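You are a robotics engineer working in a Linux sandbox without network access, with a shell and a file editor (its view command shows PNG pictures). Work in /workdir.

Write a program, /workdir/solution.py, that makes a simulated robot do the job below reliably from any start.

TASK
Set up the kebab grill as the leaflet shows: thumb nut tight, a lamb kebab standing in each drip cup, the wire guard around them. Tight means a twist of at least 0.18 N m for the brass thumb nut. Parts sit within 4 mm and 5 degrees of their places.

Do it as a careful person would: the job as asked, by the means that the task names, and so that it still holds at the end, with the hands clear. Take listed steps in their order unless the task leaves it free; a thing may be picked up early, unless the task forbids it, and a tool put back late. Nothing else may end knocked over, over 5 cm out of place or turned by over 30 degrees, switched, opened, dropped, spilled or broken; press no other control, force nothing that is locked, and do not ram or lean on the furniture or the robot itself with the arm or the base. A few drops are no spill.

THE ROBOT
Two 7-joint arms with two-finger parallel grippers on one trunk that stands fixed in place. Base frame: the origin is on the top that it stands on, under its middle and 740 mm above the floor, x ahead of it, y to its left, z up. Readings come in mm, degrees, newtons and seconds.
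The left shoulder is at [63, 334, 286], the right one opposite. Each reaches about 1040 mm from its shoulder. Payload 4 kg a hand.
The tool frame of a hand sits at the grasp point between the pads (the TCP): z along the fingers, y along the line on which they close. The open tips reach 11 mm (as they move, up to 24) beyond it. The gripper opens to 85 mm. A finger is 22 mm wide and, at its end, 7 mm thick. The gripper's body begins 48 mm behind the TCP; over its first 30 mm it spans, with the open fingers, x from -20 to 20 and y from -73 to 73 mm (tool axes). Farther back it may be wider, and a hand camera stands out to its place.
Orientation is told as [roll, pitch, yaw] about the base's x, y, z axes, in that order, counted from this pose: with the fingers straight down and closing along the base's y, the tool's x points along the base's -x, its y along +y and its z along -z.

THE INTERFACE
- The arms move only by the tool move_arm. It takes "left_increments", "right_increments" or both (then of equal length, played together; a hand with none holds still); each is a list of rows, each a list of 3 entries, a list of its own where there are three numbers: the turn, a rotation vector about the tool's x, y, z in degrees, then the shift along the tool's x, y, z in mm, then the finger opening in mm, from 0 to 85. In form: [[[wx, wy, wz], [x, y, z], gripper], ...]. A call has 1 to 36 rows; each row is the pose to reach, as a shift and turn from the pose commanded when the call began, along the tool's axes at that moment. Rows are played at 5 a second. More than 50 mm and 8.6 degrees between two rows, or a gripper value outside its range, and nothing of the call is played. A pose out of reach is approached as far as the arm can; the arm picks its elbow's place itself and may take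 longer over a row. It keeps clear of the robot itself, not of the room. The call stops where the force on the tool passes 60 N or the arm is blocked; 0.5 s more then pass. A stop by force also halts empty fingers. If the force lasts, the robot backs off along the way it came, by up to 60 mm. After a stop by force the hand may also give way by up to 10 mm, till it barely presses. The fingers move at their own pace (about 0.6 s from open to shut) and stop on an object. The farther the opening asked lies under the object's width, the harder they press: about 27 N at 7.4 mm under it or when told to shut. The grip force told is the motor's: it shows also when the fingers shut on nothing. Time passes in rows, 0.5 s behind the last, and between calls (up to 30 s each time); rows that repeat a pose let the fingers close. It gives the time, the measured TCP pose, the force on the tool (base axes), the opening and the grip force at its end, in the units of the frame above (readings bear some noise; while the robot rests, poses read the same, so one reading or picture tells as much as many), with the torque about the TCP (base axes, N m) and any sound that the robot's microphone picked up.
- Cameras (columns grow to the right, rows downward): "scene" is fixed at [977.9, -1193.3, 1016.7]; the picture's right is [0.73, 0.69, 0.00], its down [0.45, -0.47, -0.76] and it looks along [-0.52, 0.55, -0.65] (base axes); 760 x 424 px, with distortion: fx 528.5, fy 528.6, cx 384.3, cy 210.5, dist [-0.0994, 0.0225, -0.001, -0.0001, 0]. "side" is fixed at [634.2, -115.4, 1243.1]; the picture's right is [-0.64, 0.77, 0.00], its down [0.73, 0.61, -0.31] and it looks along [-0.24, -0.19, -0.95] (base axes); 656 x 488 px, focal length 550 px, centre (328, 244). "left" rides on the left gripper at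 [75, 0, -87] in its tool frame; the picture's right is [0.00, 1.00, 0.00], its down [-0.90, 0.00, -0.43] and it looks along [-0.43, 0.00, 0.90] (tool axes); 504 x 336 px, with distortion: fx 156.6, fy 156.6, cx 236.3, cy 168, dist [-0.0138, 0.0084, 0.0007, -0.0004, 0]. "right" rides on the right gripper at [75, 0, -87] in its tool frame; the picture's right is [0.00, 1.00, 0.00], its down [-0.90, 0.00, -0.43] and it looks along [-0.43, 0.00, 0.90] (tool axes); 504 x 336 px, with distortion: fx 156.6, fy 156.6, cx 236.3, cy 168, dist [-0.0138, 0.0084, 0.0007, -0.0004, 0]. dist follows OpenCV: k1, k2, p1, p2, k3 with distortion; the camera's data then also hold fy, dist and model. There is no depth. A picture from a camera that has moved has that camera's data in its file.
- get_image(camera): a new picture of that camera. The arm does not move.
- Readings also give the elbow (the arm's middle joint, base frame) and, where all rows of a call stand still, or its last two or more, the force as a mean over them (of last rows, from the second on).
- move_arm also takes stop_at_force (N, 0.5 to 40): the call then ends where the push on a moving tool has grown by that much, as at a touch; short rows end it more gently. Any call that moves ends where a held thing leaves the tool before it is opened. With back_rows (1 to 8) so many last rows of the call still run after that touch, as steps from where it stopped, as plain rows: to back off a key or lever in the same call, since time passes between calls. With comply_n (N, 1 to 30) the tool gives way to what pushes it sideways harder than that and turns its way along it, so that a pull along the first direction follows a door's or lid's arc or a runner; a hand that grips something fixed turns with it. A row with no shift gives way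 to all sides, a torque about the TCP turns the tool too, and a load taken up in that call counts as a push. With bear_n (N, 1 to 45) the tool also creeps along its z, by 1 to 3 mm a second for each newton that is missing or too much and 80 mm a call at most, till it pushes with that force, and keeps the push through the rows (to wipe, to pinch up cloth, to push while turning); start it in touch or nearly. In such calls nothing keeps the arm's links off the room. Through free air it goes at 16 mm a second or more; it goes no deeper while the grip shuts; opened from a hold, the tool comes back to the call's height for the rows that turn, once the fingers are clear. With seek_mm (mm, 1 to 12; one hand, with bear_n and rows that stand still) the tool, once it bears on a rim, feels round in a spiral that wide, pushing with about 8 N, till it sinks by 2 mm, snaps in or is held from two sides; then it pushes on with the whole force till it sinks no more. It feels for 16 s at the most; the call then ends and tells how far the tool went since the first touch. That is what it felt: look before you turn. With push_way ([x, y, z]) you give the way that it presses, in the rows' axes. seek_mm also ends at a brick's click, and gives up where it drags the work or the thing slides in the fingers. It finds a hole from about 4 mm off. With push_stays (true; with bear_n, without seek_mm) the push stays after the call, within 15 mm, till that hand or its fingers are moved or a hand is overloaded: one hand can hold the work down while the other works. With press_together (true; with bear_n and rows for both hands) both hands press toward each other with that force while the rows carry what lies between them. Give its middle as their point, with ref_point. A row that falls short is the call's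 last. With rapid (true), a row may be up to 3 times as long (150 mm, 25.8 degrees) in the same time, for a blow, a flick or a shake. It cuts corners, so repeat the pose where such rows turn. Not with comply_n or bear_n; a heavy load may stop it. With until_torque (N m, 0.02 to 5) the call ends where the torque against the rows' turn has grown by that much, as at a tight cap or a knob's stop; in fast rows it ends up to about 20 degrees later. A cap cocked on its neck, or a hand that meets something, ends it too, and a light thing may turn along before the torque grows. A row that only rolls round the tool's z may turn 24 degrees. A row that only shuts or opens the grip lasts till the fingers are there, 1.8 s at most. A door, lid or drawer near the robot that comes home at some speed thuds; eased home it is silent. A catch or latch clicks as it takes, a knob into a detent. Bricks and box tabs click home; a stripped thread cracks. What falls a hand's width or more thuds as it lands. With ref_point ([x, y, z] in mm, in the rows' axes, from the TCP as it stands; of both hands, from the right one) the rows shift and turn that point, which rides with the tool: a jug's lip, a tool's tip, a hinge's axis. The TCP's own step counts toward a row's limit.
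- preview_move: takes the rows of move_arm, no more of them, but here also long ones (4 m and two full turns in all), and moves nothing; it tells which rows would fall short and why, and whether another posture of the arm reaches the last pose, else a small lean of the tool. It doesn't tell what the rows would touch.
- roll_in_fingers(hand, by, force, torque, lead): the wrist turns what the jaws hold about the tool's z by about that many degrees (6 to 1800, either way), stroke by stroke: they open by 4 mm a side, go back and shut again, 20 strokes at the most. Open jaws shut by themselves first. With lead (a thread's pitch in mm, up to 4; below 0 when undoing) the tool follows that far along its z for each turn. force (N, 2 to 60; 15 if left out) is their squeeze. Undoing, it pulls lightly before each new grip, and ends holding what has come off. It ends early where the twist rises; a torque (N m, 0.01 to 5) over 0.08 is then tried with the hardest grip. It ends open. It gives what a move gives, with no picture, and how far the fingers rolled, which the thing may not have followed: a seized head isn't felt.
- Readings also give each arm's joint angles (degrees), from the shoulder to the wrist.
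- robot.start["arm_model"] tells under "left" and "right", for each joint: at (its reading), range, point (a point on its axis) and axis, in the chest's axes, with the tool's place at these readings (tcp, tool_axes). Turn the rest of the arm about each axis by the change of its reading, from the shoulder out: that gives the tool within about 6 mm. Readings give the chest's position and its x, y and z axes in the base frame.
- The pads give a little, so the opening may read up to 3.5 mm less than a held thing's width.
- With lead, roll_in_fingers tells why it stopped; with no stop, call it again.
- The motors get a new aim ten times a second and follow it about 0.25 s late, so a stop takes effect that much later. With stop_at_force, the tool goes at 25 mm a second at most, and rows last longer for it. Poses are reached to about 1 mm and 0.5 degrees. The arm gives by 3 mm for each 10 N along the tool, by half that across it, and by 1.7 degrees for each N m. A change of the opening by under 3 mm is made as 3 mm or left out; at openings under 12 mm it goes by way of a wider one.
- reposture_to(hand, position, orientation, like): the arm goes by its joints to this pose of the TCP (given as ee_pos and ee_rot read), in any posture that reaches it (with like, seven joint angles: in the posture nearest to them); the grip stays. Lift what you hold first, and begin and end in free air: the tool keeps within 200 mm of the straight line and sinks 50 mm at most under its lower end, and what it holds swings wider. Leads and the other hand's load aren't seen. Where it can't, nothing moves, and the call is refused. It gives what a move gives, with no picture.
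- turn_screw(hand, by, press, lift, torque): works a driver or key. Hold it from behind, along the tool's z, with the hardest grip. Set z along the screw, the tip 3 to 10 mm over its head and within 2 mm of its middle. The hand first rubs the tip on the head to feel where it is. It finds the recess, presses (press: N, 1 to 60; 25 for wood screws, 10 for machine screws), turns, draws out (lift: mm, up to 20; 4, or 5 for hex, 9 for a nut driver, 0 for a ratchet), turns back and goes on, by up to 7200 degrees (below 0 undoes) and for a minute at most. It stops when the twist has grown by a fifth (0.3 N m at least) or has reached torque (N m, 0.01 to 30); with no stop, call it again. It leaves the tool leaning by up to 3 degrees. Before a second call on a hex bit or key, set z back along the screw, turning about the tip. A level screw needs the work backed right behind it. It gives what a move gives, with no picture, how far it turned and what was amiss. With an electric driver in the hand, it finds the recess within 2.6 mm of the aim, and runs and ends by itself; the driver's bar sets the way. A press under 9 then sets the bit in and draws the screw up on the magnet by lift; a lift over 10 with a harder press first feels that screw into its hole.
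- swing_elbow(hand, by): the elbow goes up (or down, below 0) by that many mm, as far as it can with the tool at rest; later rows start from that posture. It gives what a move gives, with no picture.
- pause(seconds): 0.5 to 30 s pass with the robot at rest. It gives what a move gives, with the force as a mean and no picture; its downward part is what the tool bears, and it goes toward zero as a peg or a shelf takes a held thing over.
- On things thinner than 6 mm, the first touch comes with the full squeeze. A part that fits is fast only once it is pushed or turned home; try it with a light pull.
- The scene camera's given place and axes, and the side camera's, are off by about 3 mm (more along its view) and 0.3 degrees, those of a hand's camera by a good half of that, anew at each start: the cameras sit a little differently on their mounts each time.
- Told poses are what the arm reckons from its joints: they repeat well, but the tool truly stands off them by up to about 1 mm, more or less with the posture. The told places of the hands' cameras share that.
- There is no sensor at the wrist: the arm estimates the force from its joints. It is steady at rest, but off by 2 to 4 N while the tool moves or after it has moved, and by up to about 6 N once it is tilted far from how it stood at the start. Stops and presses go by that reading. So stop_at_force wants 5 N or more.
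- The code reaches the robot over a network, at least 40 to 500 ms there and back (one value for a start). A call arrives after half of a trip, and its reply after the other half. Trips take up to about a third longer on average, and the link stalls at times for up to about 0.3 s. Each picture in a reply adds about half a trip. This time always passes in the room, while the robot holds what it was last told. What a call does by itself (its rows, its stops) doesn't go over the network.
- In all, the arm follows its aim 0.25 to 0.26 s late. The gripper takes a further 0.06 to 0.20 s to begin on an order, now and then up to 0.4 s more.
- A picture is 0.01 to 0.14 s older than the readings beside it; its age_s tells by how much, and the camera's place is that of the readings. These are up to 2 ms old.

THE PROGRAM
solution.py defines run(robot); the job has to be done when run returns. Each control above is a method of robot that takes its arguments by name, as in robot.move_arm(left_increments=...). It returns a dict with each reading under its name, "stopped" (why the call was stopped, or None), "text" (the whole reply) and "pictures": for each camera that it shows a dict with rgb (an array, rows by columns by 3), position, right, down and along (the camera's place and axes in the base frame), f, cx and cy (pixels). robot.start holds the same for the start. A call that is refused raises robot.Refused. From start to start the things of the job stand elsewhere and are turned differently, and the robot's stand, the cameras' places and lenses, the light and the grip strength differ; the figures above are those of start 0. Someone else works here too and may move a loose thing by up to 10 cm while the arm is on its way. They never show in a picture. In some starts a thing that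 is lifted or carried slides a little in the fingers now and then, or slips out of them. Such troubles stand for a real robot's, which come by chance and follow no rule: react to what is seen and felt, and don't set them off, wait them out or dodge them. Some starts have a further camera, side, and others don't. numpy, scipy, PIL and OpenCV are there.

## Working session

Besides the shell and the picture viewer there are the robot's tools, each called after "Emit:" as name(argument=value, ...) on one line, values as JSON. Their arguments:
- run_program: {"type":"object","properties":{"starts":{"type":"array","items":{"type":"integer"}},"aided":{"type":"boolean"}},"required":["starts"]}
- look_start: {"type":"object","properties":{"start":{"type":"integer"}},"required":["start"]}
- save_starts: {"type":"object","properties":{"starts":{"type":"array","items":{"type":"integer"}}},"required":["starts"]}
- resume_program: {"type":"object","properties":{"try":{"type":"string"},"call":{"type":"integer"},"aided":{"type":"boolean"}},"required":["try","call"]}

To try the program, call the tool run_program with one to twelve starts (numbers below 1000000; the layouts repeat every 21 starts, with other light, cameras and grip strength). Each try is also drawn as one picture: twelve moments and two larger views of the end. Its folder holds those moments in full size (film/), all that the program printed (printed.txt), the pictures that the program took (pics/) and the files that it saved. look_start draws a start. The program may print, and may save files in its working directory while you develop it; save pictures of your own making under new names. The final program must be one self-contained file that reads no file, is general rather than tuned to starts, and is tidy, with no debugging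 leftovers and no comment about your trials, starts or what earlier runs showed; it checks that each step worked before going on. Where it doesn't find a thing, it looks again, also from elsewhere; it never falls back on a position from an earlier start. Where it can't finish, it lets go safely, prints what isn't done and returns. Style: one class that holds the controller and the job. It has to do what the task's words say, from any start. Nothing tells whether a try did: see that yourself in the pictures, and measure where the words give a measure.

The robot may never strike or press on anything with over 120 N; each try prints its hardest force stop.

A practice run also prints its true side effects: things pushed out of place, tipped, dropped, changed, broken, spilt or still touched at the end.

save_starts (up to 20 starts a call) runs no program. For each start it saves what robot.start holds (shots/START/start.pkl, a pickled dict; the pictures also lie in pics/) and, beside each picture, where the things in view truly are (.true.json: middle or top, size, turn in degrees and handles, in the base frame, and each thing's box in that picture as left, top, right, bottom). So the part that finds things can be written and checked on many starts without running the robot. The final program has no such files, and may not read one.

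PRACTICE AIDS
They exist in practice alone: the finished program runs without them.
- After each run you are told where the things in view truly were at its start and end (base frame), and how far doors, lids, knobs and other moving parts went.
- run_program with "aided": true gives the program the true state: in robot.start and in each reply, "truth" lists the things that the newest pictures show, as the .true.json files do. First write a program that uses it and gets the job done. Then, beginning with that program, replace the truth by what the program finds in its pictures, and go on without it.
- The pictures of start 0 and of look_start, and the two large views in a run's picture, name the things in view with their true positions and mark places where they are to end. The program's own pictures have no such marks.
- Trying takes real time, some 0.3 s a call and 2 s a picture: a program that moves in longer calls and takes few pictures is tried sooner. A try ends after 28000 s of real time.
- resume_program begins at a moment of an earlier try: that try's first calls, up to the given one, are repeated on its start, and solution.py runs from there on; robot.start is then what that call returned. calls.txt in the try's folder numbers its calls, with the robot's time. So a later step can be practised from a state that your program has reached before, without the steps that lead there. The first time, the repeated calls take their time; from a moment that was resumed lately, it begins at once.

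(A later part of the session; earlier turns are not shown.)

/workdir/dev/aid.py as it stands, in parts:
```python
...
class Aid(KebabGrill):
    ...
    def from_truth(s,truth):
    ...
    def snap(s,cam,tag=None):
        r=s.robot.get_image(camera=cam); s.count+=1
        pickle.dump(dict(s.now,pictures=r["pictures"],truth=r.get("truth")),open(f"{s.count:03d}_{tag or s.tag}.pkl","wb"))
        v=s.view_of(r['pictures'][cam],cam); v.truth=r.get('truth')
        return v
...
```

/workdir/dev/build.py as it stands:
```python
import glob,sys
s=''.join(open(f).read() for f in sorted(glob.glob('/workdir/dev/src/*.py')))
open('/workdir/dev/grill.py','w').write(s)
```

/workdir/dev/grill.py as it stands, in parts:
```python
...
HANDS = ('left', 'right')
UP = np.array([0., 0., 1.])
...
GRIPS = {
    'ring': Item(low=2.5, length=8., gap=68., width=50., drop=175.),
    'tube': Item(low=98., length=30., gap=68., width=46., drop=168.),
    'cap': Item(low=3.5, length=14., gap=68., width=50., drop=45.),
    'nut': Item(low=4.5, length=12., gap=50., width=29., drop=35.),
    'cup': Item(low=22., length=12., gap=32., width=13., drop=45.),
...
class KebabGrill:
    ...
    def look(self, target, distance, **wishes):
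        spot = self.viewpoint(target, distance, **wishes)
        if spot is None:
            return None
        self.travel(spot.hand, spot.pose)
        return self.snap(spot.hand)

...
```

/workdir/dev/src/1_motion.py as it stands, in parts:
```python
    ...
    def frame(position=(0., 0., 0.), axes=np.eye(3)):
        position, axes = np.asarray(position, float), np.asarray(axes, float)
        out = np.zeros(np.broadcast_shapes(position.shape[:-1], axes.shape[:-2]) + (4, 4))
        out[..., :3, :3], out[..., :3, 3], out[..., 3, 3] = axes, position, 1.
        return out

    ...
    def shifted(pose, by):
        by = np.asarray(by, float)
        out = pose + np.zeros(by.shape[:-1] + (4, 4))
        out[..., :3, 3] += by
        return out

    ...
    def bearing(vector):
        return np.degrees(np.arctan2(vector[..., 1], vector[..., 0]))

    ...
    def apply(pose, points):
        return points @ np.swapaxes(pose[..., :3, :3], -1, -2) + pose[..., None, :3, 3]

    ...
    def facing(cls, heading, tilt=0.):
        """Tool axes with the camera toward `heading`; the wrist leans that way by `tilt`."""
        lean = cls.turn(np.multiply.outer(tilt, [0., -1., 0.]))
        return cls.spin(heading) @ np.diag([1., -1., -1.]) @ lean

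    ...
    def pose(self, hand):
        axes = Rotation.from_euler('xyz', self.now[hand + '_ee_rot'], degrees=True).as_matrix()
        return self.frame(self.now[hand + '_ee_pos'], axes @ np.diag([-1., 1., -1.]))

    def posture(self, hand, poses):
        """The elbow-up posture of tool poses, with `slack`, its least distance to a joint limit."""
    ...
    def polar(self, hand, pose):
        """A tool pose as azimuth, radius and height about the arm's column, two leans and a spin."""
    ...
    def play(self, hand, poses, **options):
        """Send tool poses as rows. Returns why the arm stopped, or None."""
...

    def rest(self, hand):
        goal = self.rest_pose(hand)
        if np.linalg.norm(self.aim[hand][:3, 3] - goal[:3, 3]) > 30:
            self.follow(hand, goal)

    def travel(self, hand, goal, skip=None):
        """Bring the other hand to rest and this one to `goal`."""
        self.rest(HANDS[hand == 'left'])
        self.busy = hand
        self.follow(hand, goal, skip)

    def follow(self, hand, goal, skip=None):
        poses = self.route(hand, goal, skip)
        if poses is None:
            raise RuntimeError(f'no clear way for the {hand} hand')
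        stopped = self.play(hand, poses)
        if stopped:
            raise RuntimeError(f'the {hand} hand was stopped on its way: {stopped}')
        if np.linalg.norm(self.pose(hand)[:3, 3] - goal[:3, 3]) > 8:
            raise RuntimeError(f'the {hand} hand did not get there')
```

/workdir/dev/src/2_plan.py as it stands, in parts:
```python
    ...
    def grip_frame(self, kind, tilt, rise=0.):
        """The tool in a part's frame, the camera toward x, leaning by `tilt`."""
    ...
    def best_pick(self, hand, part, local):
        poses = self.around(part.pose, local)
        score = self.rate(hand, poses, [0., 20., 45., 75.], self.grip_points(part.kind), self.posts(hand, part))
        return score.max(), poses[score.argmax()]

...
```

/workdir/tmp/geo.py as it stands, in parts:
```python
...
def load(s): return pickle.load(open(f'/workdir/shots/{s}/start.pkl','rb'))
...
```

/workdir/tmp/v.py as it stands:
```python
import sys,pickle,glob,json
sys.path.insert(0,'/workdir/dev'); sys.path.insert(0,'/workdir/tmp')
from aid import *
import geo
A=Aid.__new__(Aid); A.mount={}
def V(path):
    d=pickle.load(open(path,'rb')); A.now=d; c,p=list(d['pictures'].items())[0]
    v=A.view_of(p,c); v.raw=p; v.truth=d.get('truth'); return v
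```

```bash
cd /workdir/tmp; cat > t8.py <<'E'
from v import *
A.shoulder={'left':np.array([60,330,285.8]),'right':np.array([60,-330,285.8])}
for run in ('019_start12','019_start0'):
  print(run)
  for f in sorted(glob.glob(f'../runs/{run}/*.pkl'))[1:]:
    v=V(f); h=v.camera; d=A.now; P=A.pose(h); m=A.posture(h,P)
    pol=A.polar(h,P)
    print(f[-14:-4],h[0],'q',np.round(d[h+'_joint angles']).astype(int),'el',np.round(d[h+'_elbow']).astype(int),'model',np.round(m.elbow).astype(int),'sl',int(m.slack),'pol',np.round(pol).astype(int),'wr',int(np.hypot(*(m.wrist-A.shoulder[h])[:2])))
s=geo.load(0)
print(s['arm_model'])
E
python t8.py
```

```text
019_start12
02_calleft l q [-55   6   1 110   0  64 121] el [ 82 370 704] model [ 86 368 704] sl 14 pol [  56  327  255    0    0 -120] wr 327
03_calleft l q [-48   6   9 110  -1  64  41] el [ 87 368 704] model [ 86 368 704] sl 39 pol [ 56 327 255   0   0 -40] wr 327
04_calleft l q [-42   6  16 111  -2  64 -38] el [ 90 364 704] model [ 85 367 704] sl 39 pol [ 56 327 255   0   0  40] wr 326
05_calleft l q [ -40    6   18  111   -2   64 -117] el [ 92 364 704] model [ 86 367 704] sl 14 pol [ 56 327 255   0   0 120] wr 327
006_survey l q [-92  49  -4  40 -14  74  46] el [ 44 647 562] model [ 58 647 562] sl 15 pol [ 83 729 289 -15 -20 -38] wr 631
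007_survey l q [-88  50  -8  39 -14  76  55] el [ 68 653 555] model [ 88 651 557] sl 15 pol [ 76 720 279 -18 -17 -46] wr 636
008_survey l q [-95  24 -12  79  -5  77  85] el [ 40 495 672] model [ 69 493 674] sl 24 pol [ 80 477 301 -10  -2 -80] wr 470
009_survey l q [-78  28 -15  72  -2  76  66] el [ 94 524 658] model [128 510 660] sl 32 pol [ 64 524 301  -9  -5 -64] wr 501
010_survey l q [-71 -24 -15 125 -15  73  61] el [  0 171 671] model [-57 220 675] sl 11 pol [ 32 189 301  -5  -8 -32] wr 145
011_survey l q [-71 -35 -44 120 -21  92  34] el [-28 101 628] model [-52 368 690] sl 25 pol [-22 161 303  -2   5  22] wr 186
012_survey l q [-75 -33 -49 118 -30  77  34] el [ -8 104 635] model [-32 357 696] sl 31 pol [-13 257 301   2 -10  13] wr 205
013_survey l q [-50 -47 -52 114 -36  88   4] el [-147   96  567] model [ 36 380 703] sl 35 pol [-54 271 302   8  -6  54] wr 243
2/014_ring l q [-153  -33 -110  134  -22   52   60] el [261 211 636] model [178 373 687] sl 15 pol [ 32 174 118  11  17 -32] wr 269
2/015_tube l q [-72 -45 -86 114 -46  81   2] el [-42  47 581] model [117 253 696] sl 40 pol [-57 325 191  -4   3  57] wr 341
2/016_tube l q [ -54  -15 -112  122    5   41  117] el [-19 246 691] model [ 74 285 704] sl 30 pol [ -55  336  211   17  -12 -125] wr 286
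12/017_cap l q [-130  -52  -93  133  -27   76   62] el [267  67 541] model [210 332 679] sl 17 pol [  2 105 140   1  35  -2] wr 282
12/018_cup l q [-105  -44  -99  126  -50   63   35] el [126  40 584] model [187 270 682] sl 23 pol [-27 291 112  -2   4  27] wr 314
12/019_cup l q [-127  -25 -137  125  -24   35  156] el [157 174 665] model [192 271 681] sl 15 pol [ -20  338  112    4   -3 -130] wr 320
12/020_cup l q [-120  -44  -99  126  -49   63   50] el [198  65 583] model [198 305 683] sl 24 pol [-11 289 112  -1   5  11] wr 313
12/021_cup l q [-134  -41 -102  126  -45   59   60] el [246 120 600] model [198 338 683] sl 24 pol [  3 284 113   0   5  -4] wr 311
12/022_cup l q [-132  -62  -81  125  -67   84  -58] el [303  42 474] model [202 336 682] sl 11 pol [ -1 336 113  -3  -4 136] wr 317
12/023_cup l q [-143  -47 -106  115  -48   64   60] el [301 129 566] model [246 349 663] sl 28 pol [  6 348 103   1   5  -6] wr 375
12/024_cup l q [-139  -65  -87  114  -70   85  -62] el [343  71 460] model [250 348 661] sl 12 pol [  2 399 104  -4  -3 133] wr 383
12/025_cup l q [-94 -50 -98 123 -55  69  26] el [ 71   5 553] model [188 232 675] sl 22 pol [-41 312 102  -3   4  41] wr 331
12/026_cup l q [-113  -29 -134  122  -30   36  164] el [127 131 651] model [192 231 673] sl 14 pol [ -33  356  103    4   -3 -132] wr 338
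12/027_cup l q [-117  -50  -90  127  -40   79   52] el [200  34 551] model [188 306 686] sl 27 pol [-16 202 133  -6  19  16] wr 303
019_start0
02_calleft l q [ 61  42 -26  58  17  84 110] el [202  87 599] model [142  73 609] sl 15 pol [ -72  580  255    0    0 -120] wr 580
03_calleft l q [68 40 -9 58  6 82 36] el [167  80 607] model [142  73 609] sl 30 pol [-72 580 255   0   0 -40] wr 581
04_calleft l q [ 77  40  10  58  -6  82 -36] el [127  68 608] model [142  73 609] sl 31 pol [-72 580 255   0   0  40] wr 580
05_calleft l q [  84   41   26   60  -17   83 -109] el [ 93  56 604] model [141  75 610] sl 14 pol [-72 580 255   0   0 120] wr 578
6_calright r q [ -10   -1  -32  118   -1   63 -119] el [  50 -335  707] model [  50 -334  706] sl 15 pol [  23  270  255    0    0 -120] wr 269
7_calright r q [ -8  -1 -30 118  -1  63 -38] el [  49 -335  706] model [  50 -334  706] sl 45 pol [ 23 270 255   0   0 -40] wr 269
8_calright r q [ -6  -1 -28 118  -1  63  41] el [  51 -335  707] model [  50 -334  706] sl 45 pol [ 23 270 255   0   0  40] wr 269
9_calright r q [ -4  -1 -26 117   0  63 121] el [  52 -336  707] model [  52 -334  706] sl 14 pol [ 23 270 255   0   0 120] wr 271
010_survey l q [ 38 -14   9 119   0  79 -30] el [-16 396 694] model [-28 374 695] sl 31 pol [-30 182 303  -2   4  30] wr 204
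011_survey l q [ 38 -15   8 121   8  66 -33] el [-19 399 693] model [-32 377 694] sl 29 pol [-21 247 301   4  -9  22] wr 198
012_survey l q [ 69  12 -20  96  15  73 -94] el [ 96 251 698] model [ 65 250 699] sl 24 pol [-78 388 301  10  -2  78] wr 380
013_survey l q [ 54  17 -15  89  14  71 -72] el [135 237 689] model [109 226 691] sl 34 pol [-59 444 301   8  -5  59] wr 417
014_survey r q [-25 -14   1 116   2  82  26] el [ -35 -291  694] model [ -32 -285  694] sl 30 pol [-30 181 319  -2   4  30] wr 204
015_survey r q [-39 -10  40 116  -4  70  80] el [   1 -291  701] model [  57 -283  704] sl 24 pol [-74 260 301  10  -2  74] wr 251
016_survey r q [-27   2  27 106 -10  66  57] el [  75 -344  706] model [  73 -346  706] sl 41 pol [-45 354 301   7  -7  45] wr 318
017_survey r q [-50  18  35  90 -21  75  89] el [ 142 -438  684] model [  91 -448  689] sl 29 pol [-69 441 300   9  -4  69] wr 424
0/018_ring r q [ -3  18  23 136   2  46  25] el [ 192 -343  685] model [ 177 -376  687] sl 16 pol [-34 178 118 -11  17  34] wr 272
0/019_ring l q [ 68  65 -22  39  16  70  24] el [207 -21 466] model [160 -32 476] sl 15 pol [-77 728 102  -5  -9 -28] wr 682
0/020_tube r q [-32  13  36 107  -3  65  69] el [ 139 -388  695] model [ 102 -406  698] sl 36 pol [-65 354 243  -4   2  65] wr 365
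0/021_tube r q [-10  20  76 110 -26  67 -84] el [ 206 -365  679] model [  88 -397  700] sl 20 pol [ -63  359  244    4   -2 -116] wr 349
t0/022_cap r q [ -9  25  30 134  12  52  30] el [ 238 -365  665] model [ 201 -419  672] sl 19 pol [-66 171 130 -32  14  66] wr 292
t0/023_cap r q [-58  30  55 137 -38  68  10] el [ 169 -516  647] model [  38 -488  675] sl 14 pol [-59 173 130  34   8 -76] wr 275
t0/024_cup r q [-34  39  26  94 -15  54  64] el [ 279 -485  610] model [ 226 -527  619] sl 38 pol [-52 476 103  -4   3  52] wr 494
t0/025_cup r q [-22  43  55 102 -65  60 -75] el [ 328 -445  589] model [ 191 -523  636] sl 23 pol [ -46  523  124   14  -14 -134] wr 456
t0/026_cup r q [-17  32  27 106 -14  50  51] el [ 277 -403  639] model [ 236 -456  647] sl 34 pol [-38 414 112  -3   4  38] wr 435
t0/027_cup r q [  4  45  64 105 -53  62 -84] el [ 363 -317  577] model [ 241 -457  644] sl 12 pol [ -32  460  112    4   -3 -133] wr 442
t0/028_cup r q [ -8  25  28 120 -13  42  44] el [ 236 -361  667] model [ 207 -411  672] sl 27 pol [-31 333 112  -3   4  31] wr 356
t0/029_cup r q [ 16  36  64 120 -49  52 -73] el [ 305 -271  623] model [ 211 -410  670] sl 17 pol [ -25  377  113    4   -3 -125] wr 361
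t0/030_cup r q [ 21  29  27 115 -18  45  16] el [ 257 -260  651] model [ 257 -323  657] sl 29 pol [  2 364 102   0   5  -2] wr 391
t0/031_cup l q [ 72  57   2  62  25  49 -71] el [173  -6 512] model [173  -6 512] sl 31 pol [-63 709  76  19 -17  48] wr 627
t0/032_cup r q [-31  33  37 108 -21  50  63] el [ 258 -455  635] model [ 176 -504  651] sl 32 pol [-59 402 112  -3   4  44] wr 422
t0/033_cup r q [-12  49  72 108 -58  66 -73] el [ 371 -408  558] model [ 180 -504  650] sl 15 pol [ -53  443  112    4   -3 -128] wr 426
t0/034_cup r q [-52  26  35 124 -16  36  98] el [ 169 -483  662] model [  93 -495  672] sl 21 pol [-83 338 102  -5   1  83] wr 343
t0/035_cup r q [-43  36  66 125 -60  64 -34] el [ 237 -506  625] model [  63 -490  675] sl 23 pol [ -72  354  123   19   -6 -108] wr 336
{'left': {'at': [36.84, 50.72, -16.05, 33.38, 12.42, 96.92, 134.34], 'range': [[-175.0, 175.0], [-126.0, 126.0], [-175.0, 175.0], [2.0, 145.0], [-175.0, 175.0], [-117.0, 117.0], [-175.0, 175.0]], 'point': [[60.0, 330.0, -128.3], [63.2, 334.3, 0.0], [197.4, 241.8, 133.2], [323.1, 139.9, 267.8], [463.2, -12.3, 294.0], [536.6, -87.7, 306.7], [536.3, -87.7, 139.2]], 'axis': [[0.0, 0.0, -1.0], [0.5996, 0.8003, 0.0], [0.6195, -0.4641, 0.6331], [0.7163, 0.6641, -0.2141], [0.694, -0.71, 0.1194], [0.7152, 0.6989, -0.0005], [-0.0011, 0.0004, -1.0]], 'slides': [False, False, False, False, False, False, False], 'tcp': [536.1, -87.6, -2.8], 'tool_axes': [[-1.0, -0.0001, 0.0011], [-0.0001, 1.0, 0.0004], [-0.0011, 0.0004, -1.0]]}, 'right': {'at': [-33.62, 22.96, 10.26, 86.61, -4.16, 70.74, -135.54], 'range': [[-175.0, 175.0], [-126.0, 126.0], [-175.0, 175.0], [2.0, 145.0], [-175.0, 175.0], [-117.0, 117.0], [-175.0, 175.0]], 'point': [[60.0, -330.0, -128.3], [57.0, -334.5, 0.0], [121.8, -385.2, 193.7], [194.5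, -426.0, 387.0], [339.3, -559.3, 318.1], [410.8, -629.3, 283.2], [411.0, -629.4, 115.8]], 'axis': [[0.0, 0.0, 1.0], [0.5538, 0.8327, 0.0], [-0.3248, 0.216, -0.9208], [0.6814, 0.7286, -0.0695], [-0.6739, 0.6616, 0.3288], [0.7004, 0.7138, -0.0009], [-0.0002, 0.0014, 1.0]], 'slides': [False, False, False, False, False, False, False], 'tcp': [411.0, -629.6, -26.3], 'tool_axes': [[-1.0, -0.0001, -0.0002], [-0.0001, 1.0, -0.0014], [0.0002, -0.0014, -1.0]]}}
```

```bash
cd /workdir; python - <<'E'
import re
p='dev/src/1_motion.py'; s=open(p).read()
s=s.replace('''        stopped = self.play(hand, poses)
        if stopped:
            raise RuntimeError(f'the {hand} hand was stopped on its way: {stopped}')
''','''        for piece in np.array_split(poses, -(-len(poses) // 16)):
            stopped = self.play(hand, piece)
            if stopped:
                raise RuntimeError(f'the {hand} hand was stopped on its way: {stopped}')
            self.raise_elbow(hand)
''')
s=s.replace('''    def rest(self, hand):''','''    def raise_elbow(self, hand):
        """The elbow wanders as the arm moves; bring it back on top."""
        top = self.posture(hand, self.aim[hand]).elbow
        if np.linalg.norm(top - self.now[hand + '_elbow']) > 55:
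            self.now = self.robot.swing_elbow(hand=hand, by=float(top[2] - self.now[hand + '_elbow'][2] + 20))

    def rest(self, hand):''')
open(p,'w').write(s)
E
python dev/build.py
cat > solution.py <<'E'
import sys,json
def run(robot):
    sys.path.insert(0,'/workdir/dev')
    from aid import Aid,np,UP,GRIPS,Item,HANDS
    class B(Aid):
        def raise_elbow(s,h):
            t=s.now['time']; d=drift(h); p=s.pose(h)[:3,3]; q=s.now[h+'_joint angles']
            Aid.raise_elbow(s,h)
            if s.now['time']>t: print('swing',h[0],d,'->',drift(h),'dt',round(s.now['time']-t,1),'moved',s.pose(h)[:3,3]-p,np.round(q),np.round(s.now[h+'_joint angles']),s.now['stopped'])
    a=B(robot); a.from_truth(robot.start['truth']); G=a.grill
    json.dump(robot.start['truth'],open('truth.json','w'))
    a.area=(G[0]-150,G[1]-560,G[1]+560)
    a.fixtures=[(G[0]+x,G[1]+y,120.,-1.,195.) for x,y in ((0,490),)]
    def drift(h):
        e=a.posture(h,a.pose(h)).elbow; return round(float(np.linalg.norm(e-a.now[h+'_elbow'])))
    out=[]
    def attempt(f):
        try: f()
        except (RuntimeError,robot.Refused) as e: out.append(f'{a.tag}: {e}')
    for h in HANDS: attempt(lambda: a.rest(h))
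    for y in (-170,-330,-490):
        a.tag='survey'
        for x in ((-70,110) if y==-330 else (20,)):
            attempt(lambda:a.look(G+[x,y,0],400,heading=0.)); out.append(drift(a.busy))
    for p in a.parts:
        if p.kind=='kebab' : continue
        a.tag=p.kind; c=a.apply(p.pose,np.array([[0,0,65. if p.kind=='tube' else 15.]]))[0]
        for e in ((60,0,150),(-60,0,150)):
            attempt(lambda:a.look(c,260 if p.kind=='tube' else 175,eye=c+e)); out.append(drift(a.busy))
    print(out)
E
```

```text
(no output)
```

Emit:
run_program(starts=[12], aided=true)

```text
start 12: the program ran to its end; ended at 127 s after 73 calls; force stops 0; side effects: none; picture: runs/020_start12/film.png
truly, at the start (base frame, mm): orange grill base middle [245.0, 600.0, 102.0], turned 90.0 degrees; ceramic ring middle [215.0, 421.0, 19.0], turned 90.0 degrees; glass tube middle [242.0, 56.0, 22.0], turned 180.0 degrees; tube cap middle [176.0, 334.0, 17.0], turned -160.0 degrees; drip cup middle [351.0, 197.0, 27.0], turned 145.0 degrees; lamb kebab middle [383.0, 771.0, 100.0], turned 90.0 degrees; drip cup middle [375.0, 273.0, 27.0], turned 90.0 degrees; lamb kebab middle [323.0, 768.0, 100.0], turned 140.0 degrees; drip cup middle [375.0, 347.0, 27.0], turned 90.0 degrees; lamb kebab middle [263.0, 771.0, 100.0], turned -170.0 degrees; drip cup middle [437.0, 369.0, 18.0], turned -15.0 degrees; lamb kebab middle [207.0, 767.0, 100.0], turned -120.0 degrees; drip cup middle [328.0, 127.0, 17.0], turned -170.0 degrees; lamb kebab middle [357.0, 819.0, 100.0], turned -70.0 degrees; drip cup middle [295.0, 273.0, 27.0], turned 90.0 degrees; lamb kebab middle [297.0, 823.0, 100.0], turned -20.0 degrees
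truly, at the end (base frame, mm): orange grill base middle [245.0, 600.0, 102.0], turned 90.0 degrees; ceramic ring middle [215.0, 421.0, 19.0], turned 90.0 degrees; glass tube middle [242.0, 56.0, 22.0], turned 180.0 degrees; tube cap middle [176.0, 334.0, 17.0], turned -160.0 degrees; drip cup middle [297.0, 199.0, 27.0], turned 146.0 degrees; lamb kebab middle [383.0, 771.0, 100.0], turned 90.0 degrees; drip cup middle [375.0, 273.0, 27.0], turned 90.0 degrees; lamb kebab middle [323.0, 768.0, 100.0], turned 140.0 degrees; drip cup middle [375.0, 347.0, 27.0], turned 90.0 degrees; lamb kebab middle [263.0, 771.0, 100.0], turned -170.0 degrees; drip cup middle [437.0, 369.0, 18.0], turned -15.0 degrees; lamb kebab middle [207.0, 767.0, 100.0], turned -120.0 degrees; drip cup middle [328.0, 127.0, 17.0], turned -170.0 degrees; lamb kebab middle [357.0, 819.0, 100.0], turned -70.0 degrees; drip cup middle [295.0, 273.0, 27.0], turned 90.0 degrees; lamb kebab middle [297.0, 823.0, 100.0], turned -20.0 degrees
swing l 117 -> 76 dt 1.5 moved [ 0.2  0.5 -0.1] [-32. -21. -32. 120. -11.  82.   4.] [-18. -18. -24. 120.  -8.  81.  -3.] None
swing l 57 -> 58 dt 0.9 moved [-0.2  0.   0. ] [-18. -14. -25. 119.  -6.  64.  -5.] [-18. -15. -25. 119.  -6.  64.  -5.] None
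swing l 125 -> 73 dt 1.4 moved [0.8 0.2 0.2] [-14. -17. -58. 114.  -8.  68. -42.] [  3. -11. -49. 114.  -0.  67. -52.] None
swing r 77 -> 54 dt 1.3 moved [ 0.8  0.8 -0.7] [ 88.  27.  37. 100. -22.  63. -43.] [ 81.  25.  27.  99. -17.  62. -47.] None
swing r 66 -> 40 dt 1.3 moved [0.2 0.1 0. ] [ 74.  51.  27.  68. -26.  70. -46.] [ 70.  50.  17.  68. -18.  68. -50.] None
swing r 108 -> 45 dt 1.7 moved [ 1.6 -0.5 -0.2] [104.  50.  35.  89.  -2.  42. -79.] [ 93.  47.  16.  88.  19.  44. -96.] None
swing l 60 -> 56 dt 1.0 moved [-0.1 -0.1  0.1] [-22.  28. -21. 116.  15.  43.  -9.] [-20.  28. -20. 116.  14.  43.  -8.] None
swing l 59 -> 52 dt 1.0 moved [ 0.   0.3 -0.3] [ 20.  25. -23. 124.  10.  37. -49.] [ 22.  24. -20. 124.   8.  37. -47.] None
swing l 110 -> 54 dt 1.5 moved [-0.2  0.   0.1] [  7.  29. -41. 123.  32.  39.  21.] [ 21.  25. -21. 123.  16.  35.  36.] None
swing l 100 -> 57 dt 1.4 moved [ 0.3 -0.1 -0.3] [  8.  28. -37. 122.  36.  37.  93.] [ 19.  25. -22. 123.  25.  33. 105.] None
swing l 64 -> 50 dt 1.1 moved [ 0.2 -0.2  0.1] [-32.  15.  53.  76. -12.  95.  13.] [-37.  14.  45.  75. -10.  95.  11.] None
swing r 64 -> 34 dt 1.4 moved [ 0.1 -0.3  0.1] [ 59.  59. -25.  51.  27.  73.  99.] [ 64.  57. -12.  52.  16.  71. 105.] None
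[26, 76, 58, 73, 36, 12, 54, 32, 44, 30, 40, 45, 13, 25, 51, 15, 56, 35, 52, 57, 21, 34]
```

```bash
cd /workdir; sed -i "s/_elbow'\]) > 55/_elbow']) > 80/" dev/src/1_motion.py; python dev/build.py
cat > solution.py <<'E'
import sys,json
def run(robot):
    sys.path.insert(0,'/workdir/dev')
    from aid import Aid,np,UP,GRIPS,Item,HANDS
    a=Aid(robot); a.from_truth(robot.start['truth']); G=a.grill
    json.dump(robot.start['truth'],open('truth.json','w'))
    a.area=(G[0]-150,G[1]-560,G[1]+560)
    a.fixtures=[(G[0]+x,G[1]+y,r,-1.,z) for x,y,r,z in ((0,490,125.,150.),(-10,220,20,192))]
    out=[]
    def attempt(f):
        try: f()
        except (RuntimeError,robot.Refused) as e: out.append(f'{a.tag}: {e}')
    for h in HANDS: attempt(lambda: a.rest(h))
    a.tag='fixed'; a.snap('scene')
    for h in sorted(HANDS,key=lambda h:-np.linalg.norm(G-a.shoulder[h])):
        d=(G-a.shoulder[h])*[1,1,0]; r=np.linalg.norm(d); az=a.bearing(d)
        if r>760: continue
        c=a.shoulder[h]*[1,1,0]+d/r*np.clip(r,270,580)+UP*255
        a.tag='cal'+h
        for s in (-120,-40,40,120):
            attempt(lambda:(a.travel(h,a.frame(c,a.facing(az+s))),a.snap(h)))
    a.tag='far'
    for x,y in ((-70,490),(70,490),(-40,200),(130,200)):
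        attempt(lambda:a.look(G+[x,y,100],300,heading=0.))
    keb=[p for p in a.parts if p.kind=='kebab']
    a.tag='kebab'
    for p,t in zip(keb[::2],(0,15,25)):
        loc=a.grip_frame('kebab',t)
        c=[(a.best_pick(h,p,loc),h) for h in HANDS]; (s,P),h=max(c,key=lambda c:c[0][0])
        if s>0: attempt(lambda:(a.travel(h,a.shifted(P,UP*60)),a.snap(h)))
    a.tag='survey'
    for y in (-170,-330,-490):
        for x in (-70,110):
            attempt(lambda:a.look(G+[x,y,0],350,heading=0.))
    T=dict(ring=40,tube=0,cap=0,cup=22)
    for p in a.parts:
        if p.kind=='kebab' : continue
        a.tag=p.kind; c=a.apply(p.pose,np.array([[0,0,65. if p.kind=='tube' else 15.]]))[0]
        attempt(lambda:a.look(c,260 if p.kind=='tube' else 175))
        if p.tilt>60: continue
        loc=a.grip_frame(p.kind,T[p.kind]); a.tag=p.kind+'hover'
        c=[(a.best_pick(h,p,loc),h) for h in HANDS]; (s,P),h=max(c,key=lambda c:c[0][0])
        if s>0: attempt(lambda:(a.travel(h,a.shifted(P,UP*65)),a.snap(h)))
    print(out)
E
```

```text
(no output)
```

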